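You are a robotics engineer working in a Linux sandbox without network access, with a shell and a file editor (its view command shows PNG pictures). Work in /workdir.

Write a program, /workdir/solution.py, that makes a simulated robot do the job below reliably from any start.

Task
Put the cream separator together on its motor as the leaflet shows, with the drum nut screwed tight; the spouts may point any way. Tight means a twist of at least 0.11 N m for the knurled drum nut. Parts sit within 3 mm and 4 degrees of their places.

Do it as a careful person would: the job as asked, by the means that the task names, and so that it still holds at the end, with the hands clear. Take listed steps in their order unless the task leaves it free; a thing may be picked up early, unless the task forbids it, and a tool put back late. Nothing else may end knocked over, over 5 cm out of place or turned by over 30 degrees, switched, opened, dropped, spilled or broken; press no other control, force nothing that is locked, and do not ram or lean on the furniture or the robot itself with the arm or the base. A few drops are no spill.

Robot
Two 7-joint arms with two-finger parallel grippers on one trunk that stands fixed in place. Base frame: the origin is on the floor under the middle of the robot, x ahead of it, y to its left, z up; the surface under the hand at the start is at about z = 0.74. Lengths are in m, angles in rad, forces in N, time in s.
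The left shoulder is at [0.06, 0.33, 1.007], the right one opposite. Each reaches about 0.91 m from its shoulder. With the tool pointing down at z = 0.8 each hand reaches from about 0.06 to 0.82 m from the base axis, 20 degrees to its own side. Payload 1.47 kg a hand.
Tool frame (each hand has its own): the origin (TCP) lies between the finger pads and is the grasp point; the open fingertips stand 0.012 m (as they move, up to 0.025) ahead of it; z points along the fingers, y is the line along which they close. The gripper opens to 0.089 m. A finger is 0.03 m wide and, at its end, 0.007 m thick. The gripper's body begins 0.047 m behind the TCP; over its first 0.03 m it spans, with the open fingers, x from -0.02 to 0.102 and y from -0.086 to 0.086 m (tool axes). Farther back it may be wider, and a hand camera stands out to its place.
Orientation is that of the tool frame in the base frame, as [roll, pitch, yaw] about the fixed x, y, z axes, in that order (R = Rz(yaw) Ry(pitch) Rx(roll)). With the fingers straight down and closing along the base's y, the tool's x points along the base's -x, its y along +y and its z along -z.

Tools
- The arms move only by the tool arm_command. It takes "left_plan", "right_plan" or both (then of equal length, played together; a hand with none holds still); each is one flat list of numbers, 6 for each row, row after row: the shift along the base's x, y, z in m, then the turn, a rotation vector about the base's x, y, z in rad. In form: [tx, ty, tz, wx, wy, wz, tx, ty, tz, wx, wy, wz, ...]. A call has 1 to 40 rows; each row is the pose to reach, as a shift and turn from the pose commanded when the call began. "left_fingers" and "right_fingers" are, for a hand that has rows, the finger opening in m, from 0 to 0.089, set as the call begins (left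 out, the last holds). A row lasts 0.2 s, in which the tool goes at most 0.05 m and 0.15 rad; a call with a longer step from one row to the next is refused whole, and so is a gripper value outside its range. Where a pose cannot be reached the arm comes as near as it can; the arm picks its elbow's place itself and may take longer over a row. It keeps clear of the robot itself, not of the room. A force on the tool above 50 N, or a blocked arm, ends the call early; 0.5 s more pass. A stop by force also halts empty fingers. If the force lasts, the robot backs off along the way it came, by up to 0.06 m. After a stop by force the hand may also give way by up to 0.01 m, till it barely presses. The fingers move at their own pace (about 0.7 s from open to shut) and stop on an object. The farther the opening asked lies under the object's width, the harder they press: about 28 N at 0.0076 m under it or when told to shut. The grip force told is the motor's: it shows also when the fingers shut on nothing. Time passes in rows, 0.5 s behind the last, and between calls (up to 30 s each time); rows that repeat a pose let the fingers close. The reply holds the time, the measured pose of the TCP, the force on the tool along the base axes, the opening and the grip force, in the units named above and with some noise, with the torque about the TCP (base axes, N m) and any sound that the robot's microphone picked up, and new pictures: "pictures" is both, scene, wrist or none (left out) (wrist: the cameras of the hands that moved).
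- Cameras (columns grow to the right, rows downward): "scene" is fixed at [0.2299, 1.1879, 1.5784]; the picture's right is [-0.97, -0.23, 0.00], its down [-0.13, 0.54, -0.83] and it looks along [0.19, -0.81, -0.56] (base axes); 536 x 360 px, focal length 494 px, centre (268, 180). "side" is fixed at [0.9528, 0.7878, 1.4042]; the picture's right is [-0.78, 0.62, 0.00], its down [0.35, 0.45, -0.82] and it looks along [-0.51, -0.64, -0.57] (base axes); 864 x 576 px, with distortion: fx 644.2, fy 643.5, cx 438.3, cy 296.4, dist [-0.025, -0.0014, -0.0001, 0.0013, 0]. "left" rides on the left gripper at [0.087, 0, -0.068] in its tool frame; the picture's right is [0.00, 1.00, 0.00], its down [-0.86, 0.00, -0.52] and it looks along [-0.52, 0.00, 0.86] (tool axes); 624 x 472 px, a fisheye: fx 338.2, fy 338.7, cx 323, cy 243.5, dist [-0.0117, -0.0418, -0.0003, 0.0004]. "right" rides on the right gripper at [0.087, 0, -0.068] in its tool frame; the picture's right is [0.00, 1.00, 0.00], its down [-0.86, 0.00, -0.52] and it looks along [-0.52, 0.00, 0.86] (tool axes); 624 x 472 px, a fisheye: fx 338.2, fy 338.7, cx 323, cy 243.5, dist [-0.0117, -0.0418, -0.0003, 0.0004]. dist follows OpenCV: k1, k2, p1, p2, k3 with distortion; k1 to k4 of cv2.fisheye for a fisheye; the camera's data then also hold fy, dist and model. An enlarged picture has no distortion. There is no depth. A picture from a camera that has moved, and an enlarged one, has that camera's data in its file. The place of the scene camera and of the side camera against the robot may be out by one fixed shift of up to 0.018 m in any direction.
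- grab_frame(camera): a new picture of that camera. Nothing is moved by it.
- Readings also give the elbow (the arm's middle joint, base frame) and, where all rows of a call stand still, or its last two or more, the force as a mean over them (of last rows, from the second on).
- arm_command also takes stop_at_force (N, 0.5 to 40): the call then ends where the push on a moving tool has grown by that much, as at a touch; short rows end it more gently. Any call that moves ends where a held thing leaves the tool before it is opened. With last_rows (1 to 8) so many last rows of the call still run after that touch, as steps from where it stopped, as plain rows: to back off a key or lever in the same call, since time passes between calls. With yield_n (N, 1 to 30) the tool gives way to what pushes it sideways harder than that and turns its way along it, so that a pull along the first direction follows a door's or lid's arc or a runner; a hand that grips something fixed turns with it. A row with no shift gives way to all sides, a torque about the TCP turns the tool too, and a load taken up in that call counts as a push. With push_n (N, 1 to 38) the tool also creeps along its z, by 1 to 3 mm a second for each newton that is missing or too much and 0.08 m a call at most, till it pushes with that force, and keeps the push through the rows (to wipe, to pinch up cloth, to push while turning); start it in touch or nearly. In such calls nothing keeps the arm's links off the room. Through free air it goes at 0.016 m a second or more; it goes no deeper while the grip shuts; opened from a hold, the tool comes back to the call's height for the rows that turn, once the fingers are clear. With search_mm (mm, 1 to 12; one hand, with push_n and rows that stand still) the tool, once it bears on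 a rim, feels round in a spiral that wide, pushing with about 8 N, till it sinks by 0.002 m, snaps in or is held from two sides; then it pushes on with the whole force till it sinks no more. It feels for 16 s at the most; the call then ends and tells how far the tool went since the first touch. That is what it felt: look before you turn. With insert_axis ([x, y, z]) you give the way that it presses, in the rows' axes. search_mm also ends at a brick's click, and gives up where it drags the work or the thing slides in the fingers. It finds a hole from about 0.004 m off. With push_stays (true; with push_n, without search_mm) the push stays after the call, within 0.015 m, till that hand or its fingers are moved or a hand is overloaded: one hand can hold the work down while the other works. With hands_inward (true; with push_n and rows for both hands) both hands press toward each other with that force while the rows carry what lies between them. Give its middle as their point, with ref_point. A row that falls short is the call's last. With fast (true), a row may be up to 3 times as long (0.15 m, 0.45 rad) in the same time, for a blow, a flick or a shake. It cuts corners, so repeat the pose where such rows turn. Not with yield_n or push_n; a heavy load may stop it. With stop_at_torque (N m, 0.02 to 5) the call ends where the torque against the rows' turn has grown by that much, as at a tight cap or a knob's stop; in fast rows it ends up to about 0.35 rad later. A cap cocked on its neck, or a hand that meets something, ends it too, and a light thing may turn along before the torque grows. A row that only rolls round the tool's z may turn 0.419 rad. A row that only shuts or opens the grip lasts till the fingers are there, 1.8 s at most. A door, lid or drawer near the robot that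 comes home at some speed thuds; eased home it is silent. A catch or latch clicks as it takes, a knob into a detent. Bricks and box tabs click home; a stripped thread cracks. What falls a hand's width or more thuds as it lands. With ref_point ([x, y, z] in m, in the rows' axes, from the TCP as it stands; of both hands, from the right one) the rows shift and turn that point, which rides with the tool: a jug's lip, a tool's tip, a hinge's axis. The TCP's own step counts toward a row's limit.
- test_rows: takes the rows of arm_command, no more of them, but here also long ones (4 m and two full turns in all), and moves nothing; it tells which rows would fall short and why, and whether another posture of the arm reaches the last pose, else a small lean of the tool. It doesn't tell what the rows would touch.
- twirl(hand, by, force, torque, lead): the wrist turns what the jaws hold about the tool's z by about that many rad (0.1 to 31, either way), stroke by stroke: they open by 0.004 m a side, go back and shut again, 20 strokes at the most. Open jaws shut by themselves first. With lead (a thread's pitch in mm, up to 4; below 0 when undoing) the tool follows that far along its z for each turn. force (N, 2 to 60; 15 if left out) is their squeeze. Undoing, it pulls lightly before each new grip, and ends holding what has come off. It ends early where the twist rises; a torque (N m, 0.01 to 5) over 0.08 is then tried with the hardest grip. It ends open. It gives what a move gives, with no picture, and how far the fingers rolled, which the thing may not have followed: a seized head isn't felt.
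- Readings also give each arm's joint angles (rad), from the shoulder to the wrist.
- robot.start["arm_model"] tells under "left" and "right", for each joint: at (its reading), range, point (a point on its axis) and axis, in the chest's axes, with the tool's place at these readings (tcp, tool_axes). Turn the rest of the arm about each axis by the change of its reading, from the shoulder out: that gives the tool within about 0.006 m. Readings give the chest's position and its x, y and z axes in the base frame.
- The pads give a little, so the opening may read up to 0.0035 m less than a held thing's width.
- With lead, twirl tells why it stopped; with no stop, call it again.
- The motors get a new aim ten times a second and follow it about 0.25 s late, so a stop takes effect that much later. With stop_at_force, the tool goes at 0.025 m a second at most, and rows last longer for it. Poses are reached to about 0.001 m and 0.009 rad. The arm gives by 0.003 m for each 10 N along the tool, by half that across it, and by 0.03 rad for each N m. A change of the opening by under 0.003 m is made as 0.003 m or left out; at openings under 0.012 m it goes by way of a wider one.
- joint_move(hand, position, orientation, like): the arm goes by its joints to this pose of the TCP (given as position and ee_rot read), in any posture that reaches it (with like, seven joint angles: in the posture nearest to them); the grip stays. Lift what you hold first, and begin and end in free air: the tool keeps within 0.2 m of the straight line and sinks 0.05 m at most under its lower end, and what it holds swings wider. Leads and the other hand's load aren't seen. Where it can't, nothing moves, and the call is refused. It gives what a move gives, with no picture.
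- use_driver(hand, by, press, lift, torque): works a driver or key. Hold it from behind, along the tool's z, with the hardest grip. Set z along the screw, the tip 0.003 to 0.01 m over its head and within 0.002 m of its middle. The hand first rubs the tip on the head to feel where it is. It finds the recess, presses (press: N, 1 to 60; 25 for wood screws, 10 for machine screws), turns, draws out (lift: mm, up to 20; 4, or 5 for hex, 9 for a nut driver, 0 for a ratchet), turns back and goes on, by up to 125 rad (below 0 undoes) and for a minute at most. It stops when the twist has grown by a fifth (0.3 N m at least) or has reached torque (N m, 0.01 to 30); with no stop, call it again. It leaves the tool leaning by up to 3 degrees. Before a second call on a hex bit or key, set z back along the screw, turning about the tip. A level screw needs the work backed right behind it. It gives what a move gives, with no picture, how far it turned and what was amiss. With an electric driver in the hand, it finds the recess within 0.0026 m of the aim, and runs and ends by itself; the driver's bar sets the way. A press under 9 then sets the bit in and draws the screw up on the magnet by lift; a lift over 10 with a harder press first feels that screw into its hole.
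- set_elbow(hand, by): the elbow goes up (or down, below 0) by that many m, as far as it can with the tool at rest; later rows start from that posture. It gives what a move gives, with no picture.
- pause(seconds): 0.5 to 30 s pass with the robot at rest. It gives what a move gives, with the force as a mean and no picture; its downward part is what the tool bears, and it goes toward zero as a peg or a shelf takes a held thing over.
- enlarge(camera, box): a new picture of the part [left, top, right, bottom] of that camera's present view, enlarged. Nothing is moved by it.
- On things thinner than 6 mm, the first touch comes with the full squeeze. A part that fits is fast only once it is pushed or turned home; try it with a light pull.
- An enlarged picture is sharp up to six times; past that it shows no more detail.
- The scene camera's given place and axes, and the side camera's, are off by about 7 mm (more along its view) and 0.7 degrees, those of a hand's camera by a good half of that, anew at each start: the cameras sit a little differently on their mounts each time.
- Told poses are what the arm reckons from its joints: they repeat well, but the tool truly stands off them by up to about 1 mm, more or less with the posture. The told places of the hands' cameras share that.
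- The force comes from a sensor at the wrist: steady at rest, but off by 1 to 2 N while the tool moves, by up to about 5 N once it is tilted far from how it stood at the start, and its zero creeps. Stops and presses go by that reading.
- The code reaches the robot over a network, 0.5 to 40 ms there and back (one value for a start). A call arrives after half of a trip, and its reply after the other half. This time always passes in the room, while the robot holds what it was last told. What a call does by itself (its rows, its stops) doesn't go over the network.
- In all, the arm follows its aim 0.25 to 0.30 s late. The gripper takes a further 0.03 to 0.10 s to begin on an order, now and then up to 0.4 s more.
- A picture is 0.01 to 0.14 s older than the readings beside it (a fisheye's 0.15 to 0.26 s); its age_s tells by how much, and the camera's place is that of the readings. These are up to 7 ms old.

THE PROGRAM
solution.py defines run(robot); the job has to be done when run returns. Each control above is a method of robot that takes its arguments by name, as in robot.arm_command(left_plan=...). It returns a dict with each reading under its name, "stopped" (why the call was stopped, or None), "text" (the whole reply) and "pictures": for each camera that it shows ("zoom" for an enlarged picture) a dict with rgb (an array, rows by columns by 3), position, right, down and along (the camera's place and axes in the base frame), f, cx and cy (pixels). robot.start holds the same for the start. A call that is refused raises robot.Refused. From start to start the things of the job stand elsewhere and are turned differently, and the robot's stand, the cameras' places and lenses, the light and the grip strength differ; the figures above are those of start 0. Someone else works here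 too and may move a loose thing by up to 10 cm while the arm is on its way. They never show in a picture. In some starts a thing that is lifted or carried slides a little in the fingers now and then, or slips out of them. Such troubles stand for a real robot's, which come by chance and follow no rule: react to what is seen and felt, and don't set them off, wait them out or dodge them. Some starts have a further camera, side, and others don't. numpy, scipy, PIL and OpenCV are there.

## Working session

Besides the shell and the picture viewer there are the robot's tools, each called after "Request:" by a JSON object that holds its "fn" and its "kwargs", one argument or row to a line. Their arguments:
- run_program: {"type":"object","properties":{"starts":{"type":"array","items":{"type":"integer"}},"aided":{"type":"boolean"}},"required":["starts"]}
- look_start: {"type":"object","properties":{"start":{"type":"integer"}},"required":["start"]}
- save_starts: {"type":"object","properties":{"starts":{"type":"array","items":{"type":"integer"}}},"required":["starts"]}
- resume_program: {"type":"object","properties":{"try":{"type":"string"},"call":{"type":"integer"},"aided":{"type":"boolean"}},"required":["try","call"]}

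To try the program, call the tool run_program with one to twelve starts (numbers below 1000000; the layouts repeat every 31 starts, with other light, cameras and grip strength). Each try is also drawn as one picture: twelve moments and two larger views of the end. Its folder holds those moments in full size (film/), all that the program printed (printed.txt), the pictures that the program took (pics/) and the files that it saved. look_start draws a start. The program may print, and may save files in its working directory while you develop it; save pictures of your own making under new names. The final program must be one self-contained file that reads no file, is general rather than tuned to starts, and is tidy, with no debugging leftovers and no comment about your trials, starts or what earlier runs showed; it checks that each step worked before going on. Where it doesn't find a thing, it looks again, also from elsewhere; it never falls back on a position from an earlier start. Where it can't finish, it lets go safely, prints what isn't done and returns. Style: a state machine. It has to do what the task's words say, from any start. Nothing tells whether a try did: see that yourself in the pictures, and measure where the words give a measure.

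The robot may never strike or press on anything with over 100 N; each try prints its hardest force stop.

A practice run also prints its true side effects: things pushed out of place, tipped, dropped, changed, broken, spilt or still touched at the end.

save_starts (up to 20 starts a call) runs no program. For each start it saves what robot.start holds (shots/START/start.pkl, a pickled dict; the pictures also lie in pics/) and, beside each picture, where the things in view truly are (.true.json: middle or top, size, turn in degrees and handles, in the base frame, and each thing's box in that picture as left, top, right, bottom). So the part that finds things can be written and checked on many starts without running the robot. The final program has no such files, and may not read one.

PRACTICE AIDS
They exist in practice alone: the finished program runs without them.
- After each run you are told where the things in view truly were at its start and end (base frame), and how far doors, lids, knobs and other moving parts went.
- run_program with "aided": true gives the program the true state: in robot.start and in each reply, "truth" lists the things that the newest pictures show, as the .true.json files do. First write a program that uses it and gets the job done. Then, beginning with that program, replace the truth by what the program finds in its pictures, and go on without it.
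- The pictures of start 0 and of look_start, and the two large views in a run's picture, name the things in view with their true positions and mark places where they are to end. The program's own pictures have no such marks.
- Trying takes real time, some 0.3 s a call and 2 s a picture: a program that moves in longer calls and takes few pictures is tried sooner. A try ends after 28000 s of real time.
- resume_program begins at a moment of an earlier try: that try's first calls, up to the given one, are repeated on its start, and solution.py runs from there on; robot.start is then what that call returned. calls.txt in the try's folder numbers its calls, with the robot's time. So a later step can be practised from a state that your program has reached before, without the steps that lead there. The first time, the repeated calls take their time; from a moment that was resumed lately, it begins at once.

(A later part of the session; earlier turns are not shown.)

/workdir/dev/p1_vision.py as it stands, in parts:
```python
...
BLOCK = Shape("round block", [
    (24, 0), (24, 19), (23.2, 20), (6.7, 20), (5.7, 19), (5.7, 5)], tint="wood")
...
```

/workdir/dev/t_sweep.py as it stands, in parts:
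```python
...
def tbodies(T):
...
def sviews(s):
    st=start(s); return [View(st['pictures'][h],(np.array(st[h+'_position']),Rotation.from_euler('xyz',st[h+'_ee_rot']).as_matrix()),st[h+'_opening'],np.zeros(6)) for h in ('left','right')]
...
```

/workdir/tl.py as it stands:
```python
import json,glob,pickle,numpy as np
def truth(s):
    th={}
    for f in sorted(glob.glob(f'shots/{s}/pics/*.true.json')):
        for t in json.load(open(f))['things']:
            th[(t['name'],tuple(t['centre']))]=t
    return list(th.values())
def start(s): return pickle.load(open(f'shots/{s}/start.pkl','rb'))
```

```bash
cd /workdir; export OMP_NUM_THREADS=1; time python3 dev/t_col.py; ls pics runs/006_start0 runs/006_start0/pics | head -150 | tr '\n' ' '
```

```text
drum cone        121 [-0.04  0.04  0.11  0.19  0.25] [-0.22 -0.15 -0.08 -0.04  0.02] [4.34 4.45 4.63 4.88 5.12] [-0.47 -0.37 -0.27 -0.11  0.04] [-0.41 -0.38 -0.33 -0.27 -0.19]
table            538 [0.07 0.31 0.43 0.51 0.6 ] [-0.31 -0.19 -0.11 -0.04  0.02] [4.2  4.44 4.72 5.09 5.47] [0. 0. 0. 0. 0.] [0. 0. 0. 0. 0.]
skim milk spout  13 [-0.39 -0.38 -0.26 -0.2  -0.14] [0.24 0.25 0.31 0.35 0.36] [4.15 4.18 4.41 4.8  4.82] [-0.49 -0.45 -0.29  0.    0.02] [-0.76 -0.76 -0.68 -0.51 -0.37]
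cream spout      63 [0.1  0.18 0.25 0.32 0.36] [-1.28 -1.16 -1.   -0.75 -0.63] [4.66 4.72 4.89 5.11 5.36] [0.14 0.18 0.29 0.37 0.43] [-0.26 -0.23 -0.2  -0.15 -0.14]
drum nut         38 [0.13 0.16 0.36 0.47 0.49] [-1.   -0.97 -0.81 -0.6  -0.5 ] [4.22 4.27 4.63 5.08 5.15] [-0.49 -0.45 -0.26  0.17  0.42] [-0.29 -0.21 -0.06  0.07  0.09]
motor            57 [0.   0.04 0.09 0.14 0.2 ] [-0.29 -0.21 -0.16 -0.11 -0.1 ] [4.58 4.64 4.86 5.13 5.3 ] [0.04 0.09 0.2  0.36 0.4 ] [-0.38 -0.35 -0.29 -0.22 -0.19]
drum base        45 [-0.02  0.    0.05  0.13  0.19] [-0.14 -0.09 -0.03  0.01  0.03] [4.71 4.83 4.97 5.23 5.46] [-0.08  0.02  0.17  0.27  0.39] [-0.46 -0.44 -0.38 -0.28 -0.18]
float chamber    32 [-0.09 -0.03  0.04  0.09  0.12] [-0.15 -0.13 -0.06 -0.01  0.04] [4.74 4.83 5.   5.2  5.2 ] [0.33 0.36 0.4  0.46 0.52] [-0.47 -0.46 -0.44 -0.43 -0.38]
float            35 [0.54 0.57 0.84 1.09 1.16] [-0.25 -0.21 -0.11  0.02  0.05] [4.85 4.91 5.11 5.46 5.56] [0.18 0.4  0.5  0.6  0.65] [0.15 0.16 0.44 0.58 0.61]
milk hopper      21 [-0.12 -0.05  0.02  0.07  0.11] [-0.12 -0.11 -0.04  0.02  0.07] [4.36 4.42 4.57 4.8  4.91] [0.01 0.02 0.09 0.15 0.23] [-0.47 -0.46 -0.42 -0.31 -0.3 ]
hopper plug      40 [0.16 0.19 0.28 0.41 0.42] [-0.21 -0.15 -0.08  0.    0.  ] [3.5  3.77 3.93 4.28 4.42] [-0.92 -0.85 -0.74 -0.59 -0.5 ] [-0.26 -0.22 -0.13 -0.07  0.18]
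round block      33 [0.13 0.14 0.2  0.25 0.27] [-0.29 -0.27 -0.23 -0.17 -0.13] [4.51 4.59 4.86 5.13 5.31] [0.08 0.15 0.26 0.35 0.4 ] [-0.27 -0.25 -0.22 -0.16 -0.14]
drum hood        40 [0.03 0.04 0.13 0.18 0.2 ] [-0.15 -0.14 -0.07 -0.03  0.  ] [4.51 4.55 4.76 4.95 5.23] [-0.19 -0.06  0.02  0.13  0.22] [-0.37 -0.33 -0.26 -0.06 -0.04]
pics: a0.png a1.png a2.png a3.png leaf.png m0.png o.png  runs/006_start0: calls.txt film film.png log.pkl pics printed.txt solution.py  runs/006_start0/pics: 000_left.json 000_left.png 000_right.json 000_right.png 000_scene.json 000_scene.png 000_side.json 000_side.png 011_zoom.json 011_zoom.png 014_zoom.json 014_zoom.png 018_zoom.json 018_zoom.png 021_zoom.json 021_zoom.png 025_zoom.json 025_zoom.png 028_zoom.json 028_zoom.png 032_zoom.json 032_zoom.png 035_zoom.json 035_zoom.png 039_zoom.json 039_zoom.png 045_zoom.json 045_zoom.png 048_zoom.json 048_zoom.png 052_zoom.json 052_zoom.png 057_zoom.json 057_zoom.png 060_zoom.json 060_zoom.png 064_zoom.json 064_zoom.png 069_zoom.json 069_zoom.png 072_zoom.json 072_zoom.png 076_zoom.json 076_zoom.png 081_zoom.json 081_zoom.png 084_zoom.json 084_zoom.png 088_zoom.json 088_zoom.png 093_zoom.json 093_zoom.png 096_zoom.json 096_zoom.png 100_zoom.json 100_zoom.png 105_zoom.json 105_zoom.png 108_zoom.json 108_zoom.png 112_zoom.json 112_zoom.png 121_zoom.json 121_zoom.png 125_zoom.json 125_zoom.png 128_zoom.json 128_zoom.png 132_zoom.json 132_zoom.png 135_zoom.json 135_zoom.png 138_zoom.json 138_zoom.png 142_zoom.json 142_zoom.png 145_zoom.json 145_zoom.png 148_zoom.json 148_zoom.png 154_zoom.json 154_zoom.png 157_zoom.json 157_zoom.png 161_zoom.json 161_zoom.png 165_zoom.json 165_zoom.png 169_zoom.json 169_zoom.png 172_zoom.json 172_zoom.png 177_zoom.json 177_zoom.png 180_zoom.json 180_zoom.png 183_zoom.json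 183_zoom.png 188_zoom.json 188_zoom.png 191_zoom.json 191_zoom.png 194_zoom.json 194_zoom.png 
real	0m24.358s
user	0m23.950s
sys	0m0.368s
```

View /workdir/start0/pics/000_side.png

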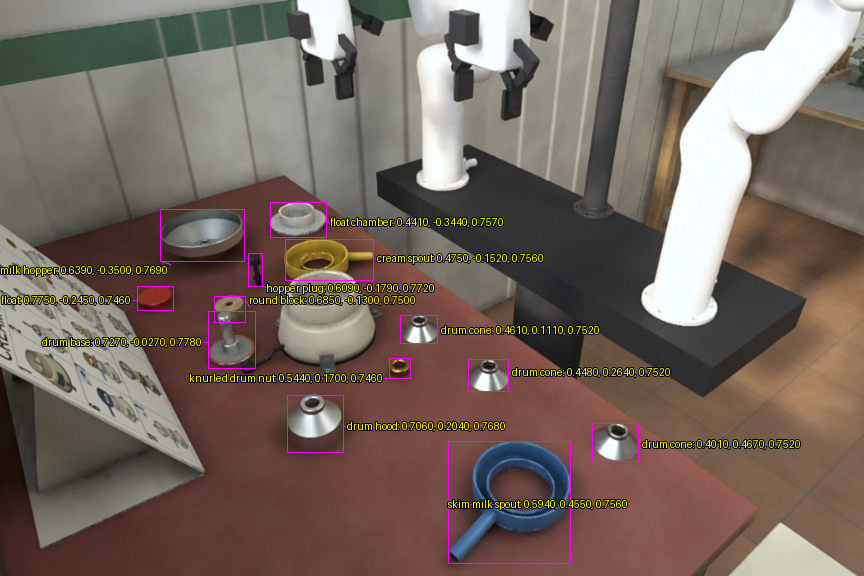

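View /workdir/start0/pics/000_left.png

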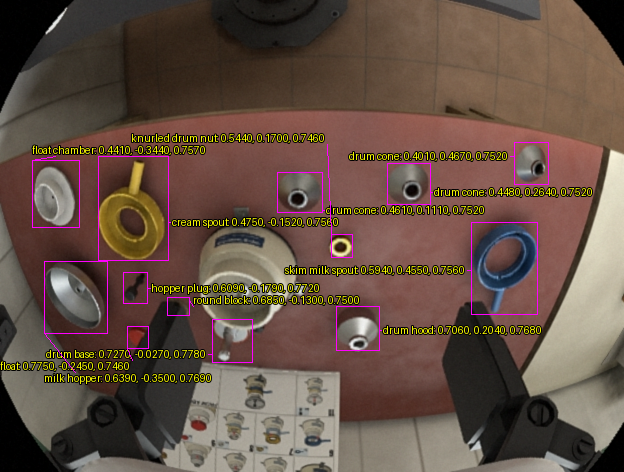

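View /workdir/pics/leaf.png

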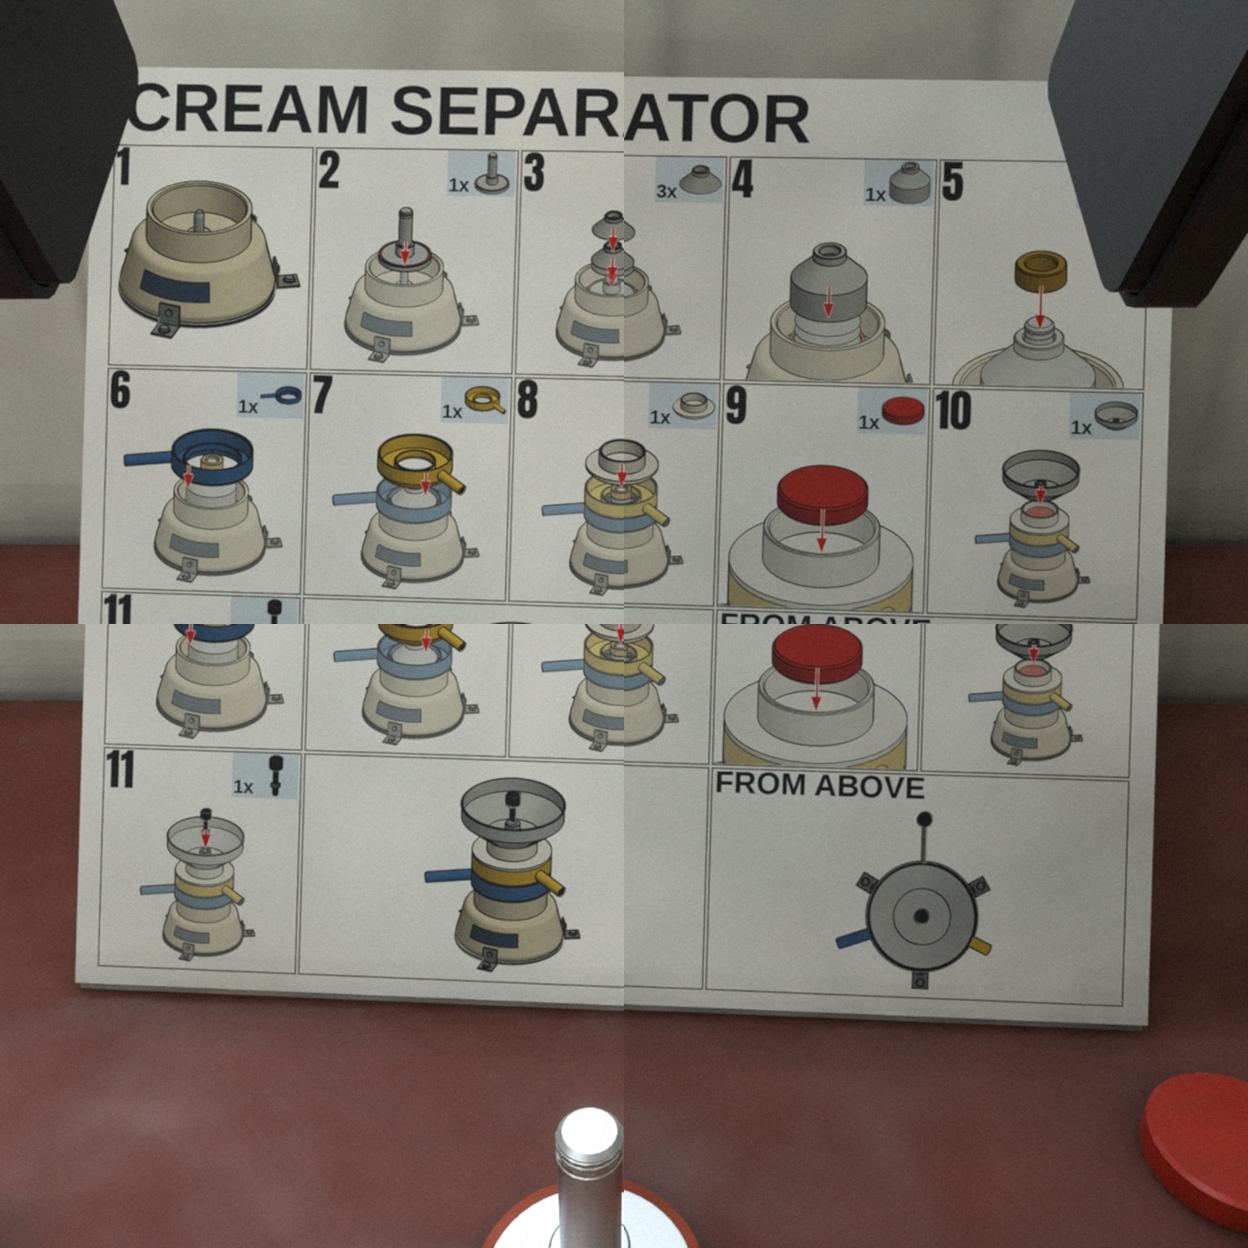

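```bash
cd /workdir; cat dev/ba.py; cat dev/geo.py; python3 -c "
from tl import *
st=start(0)
print(st.keys()); print(st['arm_model']); 
for t in truth(0): print(t)
"
```

```text
import sys; sys.path.insert(0,'/workdir/dev'); sys.path.insert(0,'/workdir')
from measure import *
from scipy.sparse import lil_matrix
G2=dict(
cone=[(30.5,0),(12.8,17.4),(12.8,23.3),(12.1,24.3),(10.5,24.3),(9.5,23.2),(9.5,15.3)],
hood=[(35.5,0),(35.5,29.2),(15.5,49.1),(15.5,56.1),(14.8,57.2),(10.5,57.2),(9.5,56.1),(9.5,48.5)],
nut=[(15.6,0),(15.6,12),(14.9,13),(10.3,13),(9.4,12),(9.4,1)],
base=[(36,0.5),(36,7.5),(32.1,8.4),(12.5,8.5),(12.5,23.8),(11.7,24.7),(8.9,24.7),(9,73.6),(7.5,75.7),(0,75.7)],
skim=[(58.2,6),(58.3,32),(56.1,32),(55.2,9),(41.4,9),(41.4,19),(39.2,19),(39.2,6)],
cream=[(58.2,6),(58.3,32),(56.1,32),(55.2,9),(31.4,9),(31.4,19),(29,19),(29,6)],
chamber=[(58,6),(58,9),(36.2,9.4),(36.2,34),(33.5,34),(33,9.4),(2.7,9.4)],
float=[(28.3,0.5),(28.5,11.7),(27,13),(0,13)],
hopper=[(75,35.5),(75,58),(73.6,57.7),(73.7,36.6),(40,9.6),(10.5,9.8),(10.3,25.5),(6.9,25.7),(5.5,24.2),(5.5,10)],
motor=[(77,8),(52.2,65),(52.2,96.5),(48,96.5),(46.5,94),(46.8,59),(12.3,59),(12.3,63),(4.7,63),(4.7,87),(3.3,89),(0,89)])
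TRUE=dict(cone=(.448,.264),nut=(.544,.17),hood=(.706,.204),skim=(.594-.0335*np.cos(.1745),.455-.0335*np.sin(.1745)),motor=(.585,.02),base=(.727,-.027),cream=(.475-.024*np.cos(2.775),-.152-.024*np.sin(2.775)),chamber=(.441,-.344),float=(.775,-.245),hopper=(.639,-.35),block=(.685,-.13))
LL=[l for l in pickle.load(open('/workdir/runs/006_start0/log.pkl','rb')) if l['tag'] in G2]
names=list(G2); off=np.cumsum([0]+[2*len(G2[n]) for n in names])
def corr(pic,d):
    q=dict(pic); A=np.array([pic['right'],pic['down'],pic['along']]).T
    q['position']=pic['position']+A@d[:3]/1000; A=A@Rot.from_rotvec(d[3:6]/1000).as_matrix()
    q['right'],q['down'],q['along']=A.T; return q
nL=len(LL)
def unpack(x):
    return dict(left=x[:6],right=x[6:12]),{n:np.r_[x[12+2*i:14+2*i]/1000,0.74] for i,n in enumerate(names)},{n:x[12+2*len(names):][off[i]:off[i+1]].reshape(-1,2)/1000 for i,n in enumerate(names)},x[-3*nL:].reshape(-1,3)/1000
x=np.r_[np.zeros(12),np.array([TRUE[n] for n in names]).ravel()*1000,np.concatenate([np.ravel(G2[n]) for n in names]),np.zeros(3*nL)]; x0=x.copy()
for l in LL: lines(l['pic'],np.zeros((1,2)),np.array([[1.,0]]),2)
# coarse: per picture shift -> hand-eye
H,C,P,E=unpack(x); obs=[]
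for l in LL:
    pic=l['pic']; c=C[l['tag']]; prof=P[l['tag']]; sel,u,n=pts(pic,c,prof); s,g=lines(pic,u,n,80); g=g/(g+0.5)
    g=cv2.GaussianBlur(g,(0,1),3,sigmaY=0.01); w=prof[sel[:,0].astype(int),0]
    D=np.mgrid[-55:56,-55:56].reshape(2,-1).T; k=np.clip(np.round((D@n.T+80)*2).astype(int),0,len(s)-1)
    d=D[(g[np.arange(len(u))[None],k]@w).argmax()]; m=c+[0,0,prof[:,1].max()*0.8]; obs.append((m,proj(pic,m)[0]+d))
y=least_squares(lambda y:np.concatenate([proj(corr(l['pic'],y[:6] if l['hand']=='left' else y[6:12]),m+(np.r_[y[12:14],0]/1000 if l['tag']=='motor' else 0))[0]-u for l,(m,u) in zip(LL,obs)]+[y/5]),np.zeros(14),loss='soft_l1',f_scale=3).x
x[:12]=y[:12]; i=12+2*names.index('motor'); x[i:i+2]+=y[12:]; x0[i:i+2]=x[i:i+2]; print(y[12:])
print(x[:12])
for it,W in enumerate((10,8,8,6,5,4,4,3,3,2,2,1.5,1.5)):
    H,C,P,E=unpack(x); M=[]
    for l,e in zip(LL,E):
        pic=corr(l['pic'],H[l['hand']]); sel,u,n=pts(pic,C[l['tag']]+e,P[l['tag']]); s,g=lines(pic,u,n,W*2)
        pk=np.zeros_like(g); pk[:,1:-1]=g[:,1:-1]*((g[:,1:-1]>g[:,2:])&(g[:,1:-1]>=g[:,:-2]))
        sc=pk/(pk+0.5)*np.exp(-0.5*(s/W)**2); k=sc.argmax(1); w=sc.max(1)*(pk[np.arange(len(k)),k]>0.15)*((u>3)&(u<620)).all(1)
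        M.append((sel,u+n*s[k][:,None],n,w))
    wp=np.r_[np.full(12,0.3),np.full(2*len(names),3.),np.full(off[-1],1.0 if it>3 else 100),np.full(3*nL,0.5 if it<4 else 5.)]
    def res(x):
        H,C,P,E=unpack(x)
        return np.concatenate([((pts(corr(l['pic'],H[l['hand']]),C[l['tag']]+e,P[l['tag']],sel)[1]-q)*n).sum(1)*w for l,e,(sel,q,n,w) in zip(LL,E,M)])
    for _ in range(2):
        r=res(x); J=np.array([res(x+1e-3*np.eye(len(x))[i])-r for i in range(len(x))]).T*1e3 if _==0 else J
        w=1/(1+(r/0.7)**2)
        x=x-np.linalg.solve(J.T@(J*w[:,None])+np.diag(wp**2),J.T@(r*w)+wp**2*(x-x0))
H,C,P,E=unpack(x); print(H)
for n in names: print(n,((C[n][:2]-TRUE[n])*1000).round(1),[tuple(p) for p in (P[n]*1000).round(1).tolist()]); print('      ',[(e*1000).round(1).tolist() for l,e in zip(LL,E) if l['tag']==n])
pickle.dump((H,C,P),open('/workdir/dev/ba.pkl','wb'))
ims=[overlay(corr(l['pic'],H[l['hand']]),C[l['tag']]+e,P[l['tag']]) for l,e in zip(LL,E)]
I=[i for i,l in enumerate(LL) if l['tag']=='motor']; K=[i for i,l in enumerate(LL) if l['tag']=='chamber']
mont([ims[I[0]],ims[I[7]],ims[K[-1]]]+[ims[[i for i,l in enumerate(LL) if l['tag']==n][0]] for n in ('skim','cream','hopper')],'/workdir/pics/o.png',3,624)
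import numpy as np, cv2, pickle, sys
sys.path.insert(0,'/workdir/dev')
from lib import *
from scipy.optimize import least_squares
from scipy.ndimage import map_coordinates
def hidden(P,cam,prof):
    # P (N,3), cam (3,) in the part frame
    d=cam-P; out=np.zeros(len(P),bool); L=np.linalg.norm(d,axis=1); d=d/L[:,None]
    for (r1,z1),(r2,z2) in zip(prof[:-1],prof[1:]):
        if abs(z2-z1)<1e-7:
            t=(z1-P[:,2])/d[:,2]; r=np.hypot(P[:,0]+t*d[:,0],P[:,1]+t*d[:,1])
            out|=(t>4e-4)&(r>min(r1,r2))&(r<max(r1,r2)); continue
        k=(r2-r1)/(z2-z1); r0=r1+k*(P[:,2]-z1)
        a=d[:,0]**2+d[:,1]**2-(k*d[:,2])**2; b=P[:,0]*d[:,0]+P[:,1]*d[:,1]-r0*k*d[:,2]; c=P[:,0]**2+P[:,1]**2-r0**2
        D=b*b-a*c; s=np.sqrt(np.maximum(D,0))
        for t in ((-b+s)/a,(-b-s)/a):
            z=P[:,2]+t*d[:,2]; out|=(D>0)&(t>4e-4)&(z>min(z1,z2))&(z<max(z1,z2))
    return out
def rzmap(pic,c,rmax,zmax,res=0.0001,zmin=-0.002,half=None):
    g=cv2.GaussianBlur(np.sqrt(pic['rgb'].astype(np.float32)),(0,0),1.0)
    gx=cv2.Sobel(g,cv2.CV_32F,1,0); gy=cv2.Sobel(g,cv2.CV_32F,0,1)
def overlay(pic,c,prof,scale=1,vis=True):
    im=cv2.resize(pic['rgb'],None,fx=scale,fy=scale,interpolation=cv2.INTER_CUBIC).copy()
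    a=np.linspace(0,2*np.pi,60,endpoint=False)
    for r,z in prof:
        P=np.c_[r*np.cos(a),r*np.sin(a),z+0*a]
        v=~hidden(P,pic['position']-c,prof) if vis else a>-1
        for u in proj(pic,P+c)[v]: cv2.circle(im,tuple(((u+0.5)*scale*16-8).astype(int)),12,(0,255,0),-1,cv2.LINE_AA,4)
    return im
dict_keys(['stopped', 'text', 'time', 'left_position', 'left_ee_rot', 'left_force', 'left_moment', 'left_opening', 'left_grip_force', 'left_joint angles', 'left_elbow', 'right_position', 'right_ee_rot', 'right_force', 'right_moment', 'right_opening', 'right_grip_force', 'right_joint angles', 'right_elbow', 'chest position', 'chest axes', 'pictures', 'arm_model'])
{'left': {'at': [0.92625, -0.41748, -0.28449, 2.008, -0.11397, 1.53589, -2.47418], 'range': [[-3.05433, 3.05433], [-2.02458, 2.05949], [-3.05433, 3.05433], [-0.05236, 3.15905], [-3.05433, 3.05433], [-1.65806, 3.10669], [-3.05433, 3.05433]], 'point': [[0.06, 0.33, 0.0], [0.06, 0.33, 0.0], [-0.0114, 0.4249, 0.2678], [0.0281, 0.397, 0.2883], [0.3042, 0.19, 0.3534], [0.3042, 0.19, 0.3534], [0.3638, 0.1428, 0.2564]], 'axis': [[0.0, 0.0, -1.0], [0.7994, 0.6009, 0.0], [0.2436, -0.3241, -0.9141], [0.6131, 0.7818, -0.1138], [-0.784, 0.6198, 0.0346], [0.6202, 0.7844, -0.0002], [-0.0002, 0.0003, 1.0]], 'slides': [False, False, False, False, False, False, False], 'tcp': [0.3638, 0.1427, 0.1066], 'tool_axes': [[-1.0, 0.0015, -0.0002], [0.0015, 1.0, -0.0003], [0.0002, -0.0003, -1.0]]}, 'right': {'at': [1.45438, -0.466, -0.84177, 2.01219, -0.34558, 1.45665, -2.43439], 'range': [[-3.05433, 3.05433], [-2.02458, 2.05949], [-3.05433, 3.05433], [-0.05236, 3.15905], [-3.05433, 3.05433], [-1.65806, 3.10669], [-3.05433, 3.05433]], 'point': [[0.06, -0.33, 0.0], [0.06, -0.33, 0.0], [0.0447, -0.4608, 0.2618], [0.0872, -0.4343, 0.2775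], [0.3688, -0.2274, 0.312], [0.3688, -0.2274, 0.312], [0.4269, -0.1778, 0.2152]], 'axis': [[0.0, 0.0, 1.0], [-0.9932, 0.1162, 0.0], [-0.0522, -0.4463, 0.8934], [-0.5842, 0.7392, 0.3351], [0.7546, 0.6467, -0.111], [-0.6509, 0.7592, -0.0016], [0.0033, 0.0007, -1.0]], 'slides': [False, False, False, False, False, False, False], 'tcp': [0.4273, -0.1777, 0.0654], 'tool_axes': [[-1.0, -0.0016, -0.0033], [-0.0016, 1.0, 0.0006], [0.0033, 0.0007, -1.0]]}}
{'name': 'drum base', 'centre': [0.727, -0.027, 0.778], 'size': [0.072, 0.072, 0.076], 'yaw': -53.0, 'tilt': 0, 'foot_top_z': [0.74, 0.815], 'box': [208, 311, 255, 368]}
{'name': 'drum cone', 'centre': [0.448, 0.264, 0.752], 'size': [0.061, 0.061, 0.024], 'yaw': -35.0, 'tilt': 0, 'foot_top_z': [0.74, 0.764], 'box': [468, 359, 508, 391]}
{'name': 'drum cone', 'centre': [0.461, 0.111, 0.752], 'size': [0.061, 0.061, 0.024], 'yaw': 16.0, 'tilt': 0, 'foot_top_z': [0.74, 0.764], 'box': [400, 315, 437, 343]}
{'name': 'drum cone', 'centre': [0.401, 0.467, 0.752], 'size': [0.061, 0.061, 0.024], 'yaw': 80.0, 'tilt': 0, 'foot_top_z': [0.74, 0.764], 'box': [592, 423, 638, 461]}
{'name': 'drum hood', 'centre': [0.706, 0.204, 0.768], 'size': [0.071, 0.071, 0.057], 'yaw': 34.0, 'tilt': 0, 'foot_top_z': [0.74, 0.797], 'box': [287, 395, 343, 452]}
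{'name': 'skim milk spout', 'centre': [0.594, 0.455, 0.756], 'size': [0.184, 0.117, 0.032], 'yaw': 10.0, 'tilt': 0, 'foot_top_z': [0.74, 0.772], 'box': [448, 441, 570, 563]}
{'name': 'cream spout', 'centre': [0.475, -0.152, 0.756], 'size': [0.165, 0.117, 0.032], 'yaw': 159.0, 'tilt': 0, 'foot_top_z': [0.74, 0.772], 'box': [285, 239, 373, 280]}
{'name': 'float chamber', 'centre': [0.441, -0.344, 0.757], 'size': [0.116, 0.116, 0.034], 'yaw': -83.0, 'tilt': 0, 'foot_top_z': [0.74, 0.774], 'box': [270, 202, 326, 237]}
{'name': 'float', 'centre': [0.775, -0.245, 0.746], 'size': [0.057, 0.057, 0.013], 'yaw': -176.0, 'tilt': 0, 'foot_top_z': [0.74, 0.753], 'box': [137, 286, 173, 310]}
{'name': 'milk hopper', 'centre': [0.639, -0.35, 0.769], 'size': [0.15, 0.15, 0.058], 'yaw': -85.0, 'tilt': 0, 'foot_top_z': [0.74, 0.798], 'box': [160, 209, 244, 261]}
{'name': 'hopper plug', 'centre': [0.609, -0.179, 0.772], 'size': [0.022, 0.022, 0.064], 'yaw': -76.0, 'tilt': 0, 'foot_top_z': [0.74, 0.804], 'box': [248, 253, 262, 286]}
{'name': 'knurled drum nut', 'centre': [0.544, 0.17, 0.746], 'size': [0.032, 0.03, 0.013], 'yaw': 122.0, 'tilt': 0, 'foot_top_z': [0.74, 0.753], 'box': [389, 358, 410, 378]}
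{'name': 'round block', 'centre': [0.685, -0.13, 0.75], 'size': [0.048, 0.048, 0.02], 'yaw': -90.0, 'tilt': 0, 'foot_top_z': [0.74, 0.76], 'box': [214, 296, 245, 322]}
```

```bash
cd /workdir; export OMP_NUM_THREADS=1; cat > dev/t_lay.py <<'EOF'
from t_sweep import *
np.set_printoptions(precision=4,suppress=True,linewidth=200)
M={}
for s in range(32):
    st=start(s); T=tbodies(truth(s)); o=[]
    for v in sviews(s):
        p,R=v.tool; o.append(np.r_[(v.eye-p)@R,(R.T@v.axes)[:,2],v.f,v.middle])
    blk=[b for b in T if b.shape is BLOCK]
    m=blk[0].foot[:2]-[0.1,-0.155] if blk else None
    print(s,m,len(T),o[0],st['chest position'],st['left_position'],st['right_position'],list(st['pictures']))
print(st['pictures']['left']['position'],st['pictures']['left']['right'])
EOF
python3 dev/t_lay.py
```

```text
0 [0.585 0.025] 13 [  0.0878   0.0005  -0.068   -0.5176  -0.0001   0.8555 338.2    323.     243.5   ] [-0.0001, -0.0, 1.007] [0.3637, 0.1428, 1.1135] [0.4274, -0.1777, 1.0725] ['scene', 'right', 'left', 'side']
1 [ 0.585 -0.025] 13 [  0.0858  -0.0005  -0.068   -0.5147  -0.       0.8573 338.2    323.     243.5   ] [-0.0002, -0.0, 1.0069] [0.4448, 0.1295, 1.0348] [0.4097, -0.2155, 1.0832] ['scene', 'right', 'left', 'side']
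2 [ 0.585 -0.025] 13 [  0.0875   0.0007  -0.0679  -0.5167  -0.0008   0.8562 338.2    323.     243.5   ] [-0.0, 0.0003, 1.007] [0.4467, 0.1204, 1.0521] [0.4091, -0.2177, 1.0391] ['scene', 'right', 'left', 'side']
3 [0.585 0.125] 13 [  0.0855  -0.0002  -0.0677  -0.5173  -0.0016   0.8558 338.2    323.     243.5   ] [-0.0, 0.0, 1.0071] [0.3487, 0.1784, 1.1208] [0.4449, -0.1284, 1.0364] ['scene', 'right', 'left', 'side']
4 None 12 [  0.0852   0.0002  -0.0681  -0.5167  -0.0002   0.8562 338.2    323.     243.5   ] [-0.0, -0.0001, 1.0068] [0.3658, 0.14, 1.1026] [0.3452, -0.1851, 1.1089] ['scene', 'right', 'left', 'side']
5 None 12 [  0.0863  -0.001   -0.0679  -0.5172   0.0018   0.8558 338.2    323.     243.5   ] [0.0002, 0.0001, 1.007] [0.3601, 0.1538, 1.0849] [0.3906, -0.2468, 1.0845] ['scene', 'right', 'left', 'side']
6 [0.585 0.025] 13 [  0.0855  -0.0011  -0.068   -0.5156   0.0006   0.8569 338.2    323.     243.5   ] [0.0, -0.0, 1.007] [0.3489, 0.1766, 1.1222] [0.417, -0.1997, 1.0351] ['scene', 'right', 'left', 'side']
7 [0.585 0.125] 13 [  0.0856   0.0011  -0.0679  -0.5166  -0.0021   0.8562 338.2    323.     243.5   ] [-0.0, 0.0, 1.007] [0.4234, 0.1882, 1.0161] [0.4499, -0.1099, 1.0339] ['scene', 'right', 'left', 'side']
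8 None 12 [  0.086    0.0008  -0.0682  -0.5165  -0.001    0.8562 338.2    323.     243.5   ] [0.0001, -0.0002, 1.0068] [0.4391, 0.3001, 1.0362] [0.3868, -0.0613, 1.1144] ['scene', 'right', 'left', 'side']
9 [0.485 0.025] 13 [  0.0856  -0.0004  -0.0676  -0.5188  -0.0008   0.8549 338.2    323.     243.5   ] [0.0001, 0.0001, 1.007] [0.38, 0.095, 1.0902] [0.4266, -0.1789, 1.0696] ['scene', 'right', 'left', 'side']
10 [0.585 0.025] 13 [  0.0873  -0.0004  -0.0677  -0.5172   0.0009   0.8559 338.2    323.     243.5   ] [0.0, 0.0, 1.0069] [0.3532, 0.1687, 1.1005] [0.4332, -0.1628, 1.0208] ['scene', 'right', 'left', 'side']
11 None 12 [  0.0853  -0.0003  -0.0679  -0.5168   0.0013   0.856  338.2    323.     243.5   ] [0.0, 0.0, 1.0071] [0.4483, 0.1154, 1.0544] [0.3627, -0.2871, 1.1052] ['scene', 'right', 'left', 'side']
12 [0.535 0.025] 13 [  0.0871   0.0009  -0.068   -0.517    0.001    0.856  338.2    323.     243.5   ] [-0.0001, 0.0001, 1.0069] [0.4361, 0.1545, 1.0294] [0.4239, -0.185, 1.0435] ['scene', 'right', 'left', 'side']
13 [0.535 0.075] 13 [  0.0855   0.0008  -0.0679  -0.5176   0.0005   0.8557 338.2    323.     243.5   ] [-0.0, -0.0, 1.0071] [0.3776, 0.2674, 1.1248] [0.3719, -0.123, 1.0795] ['scene', 'right', 'left', 'side']
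14 None 12 [  0.0852  -0.0003  -0.0677  -0.5176  -0.0001   0.8556 338.2    323.     243.5   ] [0.0, 0.0001, 1.0072] [0.3955, 0.2402, 1.0864] [0.3874, -0.0573, 1.0915] ['scene', 'right', 'left', 'side']
15 [0.585 0.025] 13 [  0.0866   0.0012  -0.0675  -0.5176  -0.0003   0.8556 338.2    323.     243.5   ] [-0.0002, 0.0001, 1.007] [0.3549, 0.1653, 1.1105] [0.4251, -0.1831, 1.0829] ['scene', 'right', 'left', 'side']
16 None 12 [  0.0866  -0.0012  -0.0678  -0.5159   0.0003   0.8567 338.2    323.     243.5   ] [-0.0, -0.0001, 1.007] [0.4154, 0.2043, 1.0234] [0.3793, -0.0983, 1.1162] ['scene', 'right', 'left', 'side']
17 None 12 [  0.0875  -0.0004  -0.0676  -0.5188   0.0001   0.8549 338.2    323.     243.5   ] [-0.0001, -0.0001, 1.007] [0.3892, 0.0418, 1.0728] [0.401, -0.2317, 1.1031] ['scene', 'right', 'left', 'side']
18 [0.485 0.125] 13 [  0.0853  -0.0001  -0.0678  -0.5165  -0.0007   0.8563 338.2    323.     243.5   ] [0.0001, -0.0, 1.0069] [0.3896, 0.2496, 1.12] [0.3881, -0.054, 1.071] ['scene', 'right', 'left', 'side']
19 [0.535 0.025] 13 [  0.0876   0.0003  -0.0676  -0.5187   0.0006   0.855  338.2    323.     243.5   ] [-0.0001, 0.0001, 1.0069] [0.4298, 0.171, 1.06] [0.44, -0.1432, 1.0408] ['scene', 'right', 'left', 'side']
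20 [ 0.535 -0.025] 13 [  0.0861  -0.0009  -0.0677  -0.5157  -0.0005   0.8567 338.2    323.     243.5   ] [-0.0001, -0.0, 1.0069] [0.4148, 0.2054, 1.0561] [0.4186, -0.1972, 1.0709] ['scene', 'right', 'left', 'side']
21 [0.535 0.075] 13 [  0.0857  -0.0007  -0.0678  -0.5175  -0.0008   0.8556 338.2    323.     243.5   ] [-0.0, 0.0002, 1.0069] [0.4162, 0.3031, 1.0685] [0.443, -0.1336, 1.0604] ['scene', 'right', 'left', 'side']
22 [0.485 0.025] 13 [  0.0874  -0.0005  -0.0677  -0.5185  -0.0004   0.855  338.2    323.     243.5   ] [-0.0001, 0.0001, 1.007] [0.3613, 0.151, 1.1066] [0.3958, -0.24, 1.0485] ['scene', 'right', 'left', 'side']
23 [ 0.535 -0.075] 13 [  0.0873   0.0007  -0.0681  -0.5167   0.0002   0.8561 338.2    323.     243.5   ] [-0.0002, -0.0, 1.0071] [0.4626, 0.0304, 0.9953] [0.3309, -0.2093, 1.1256] ['scene', 'right', 'left', 'side']
24 [0.435 0.075] 13 [  0.086    0.0009  -0.068   -0.517   -0.0014   0.856  338.2    323.     243.5   ] [-0.0001, 0.0001, 1.0069] [0.4181, 0.2, 1.0692] [0.4154, -0.2049, 1.0293] ['scene', 'right', 'left', 'side']
25 [0.535 0.125] 13 [  0.0868  -0.0014  -0.0679  -0.5177  -0.001    0.8555 338.2    323.     243.5   ] [0.0002, 0.0002, 1.007] [0.4276, 0.3103, 1.0278] [0.3847, -0.0726, 1.1054] ['scene', 'right', 'left', 'side']
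26 None 12 [  0.0867   0.0013  -0.0679  -0.5175  -0.0015   0.8557 338.2    323.     243.5   ] [0.0, 0.0001, 1.0069] [0.4044, 0.2257, 1.0763] [0.3602, -0.1532, 1.1147] ['scene', 'right', 'left', 'side']
27 [0.535 0.125] 13 [  0.0877   0.0007  -0.0674  -0.5178  -0.0019   0.8555 338.2    323.     243.5   ] [-0.0001, -0.0001, 1.0068] [0.4043, 0.2255, 1.0417] [0.3847, -0.0726, 1.0891] ['scene', 'right', 'left', 'side']
28 None 12 [  0.0879  -0.      -0.0677  -0.515   -0.0018   0.8572 338.2    323.     243.5   ] [0.0, -0.0, 1.0068] [0.382, 0.0865, 1.1129] [0.3525, -0.1697, 1.1092] ['scene', 'right', 'left', 'side']
29 [0.535 0.025] 13 [  0.0854   0.      -0.0679  -0.5168   0.0003   0.8561 338.2    323.     243.5   ] [-0.0001, 0.0001, 1.007] [0.4307, 0.1692, 1.0193] [0.4019, -0.2293, 1.0609] ['scene', 'right', 'left', 'side']
30 [0.535 0.075] 13 [  0.086   -0.0004  -0.0674  -0.5171  -0.0017   0.8559 338.2    323.     243.5   ] [0.0001, 0.0002, 1.0069] [0.3648, 0.1419, 1.1179] [0.373, -0.1198, 1.1132] ['scene', 'right', 'left', 'side']
31 None 12 [  0.0856   0.0001  -0.0678  -0.5173   0.0004   0.8558 338.2    323.     243.5   ] [0.0001, 0.0001, 1.0072] [0.3645, 0.1452, 1.1006] [0.3668, -0.137, 1.0779] ['scene', 'right', 'left', 'side']
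[0.2789 0.1451 1.1684] [-0.0038  1.     -0.0013]
```

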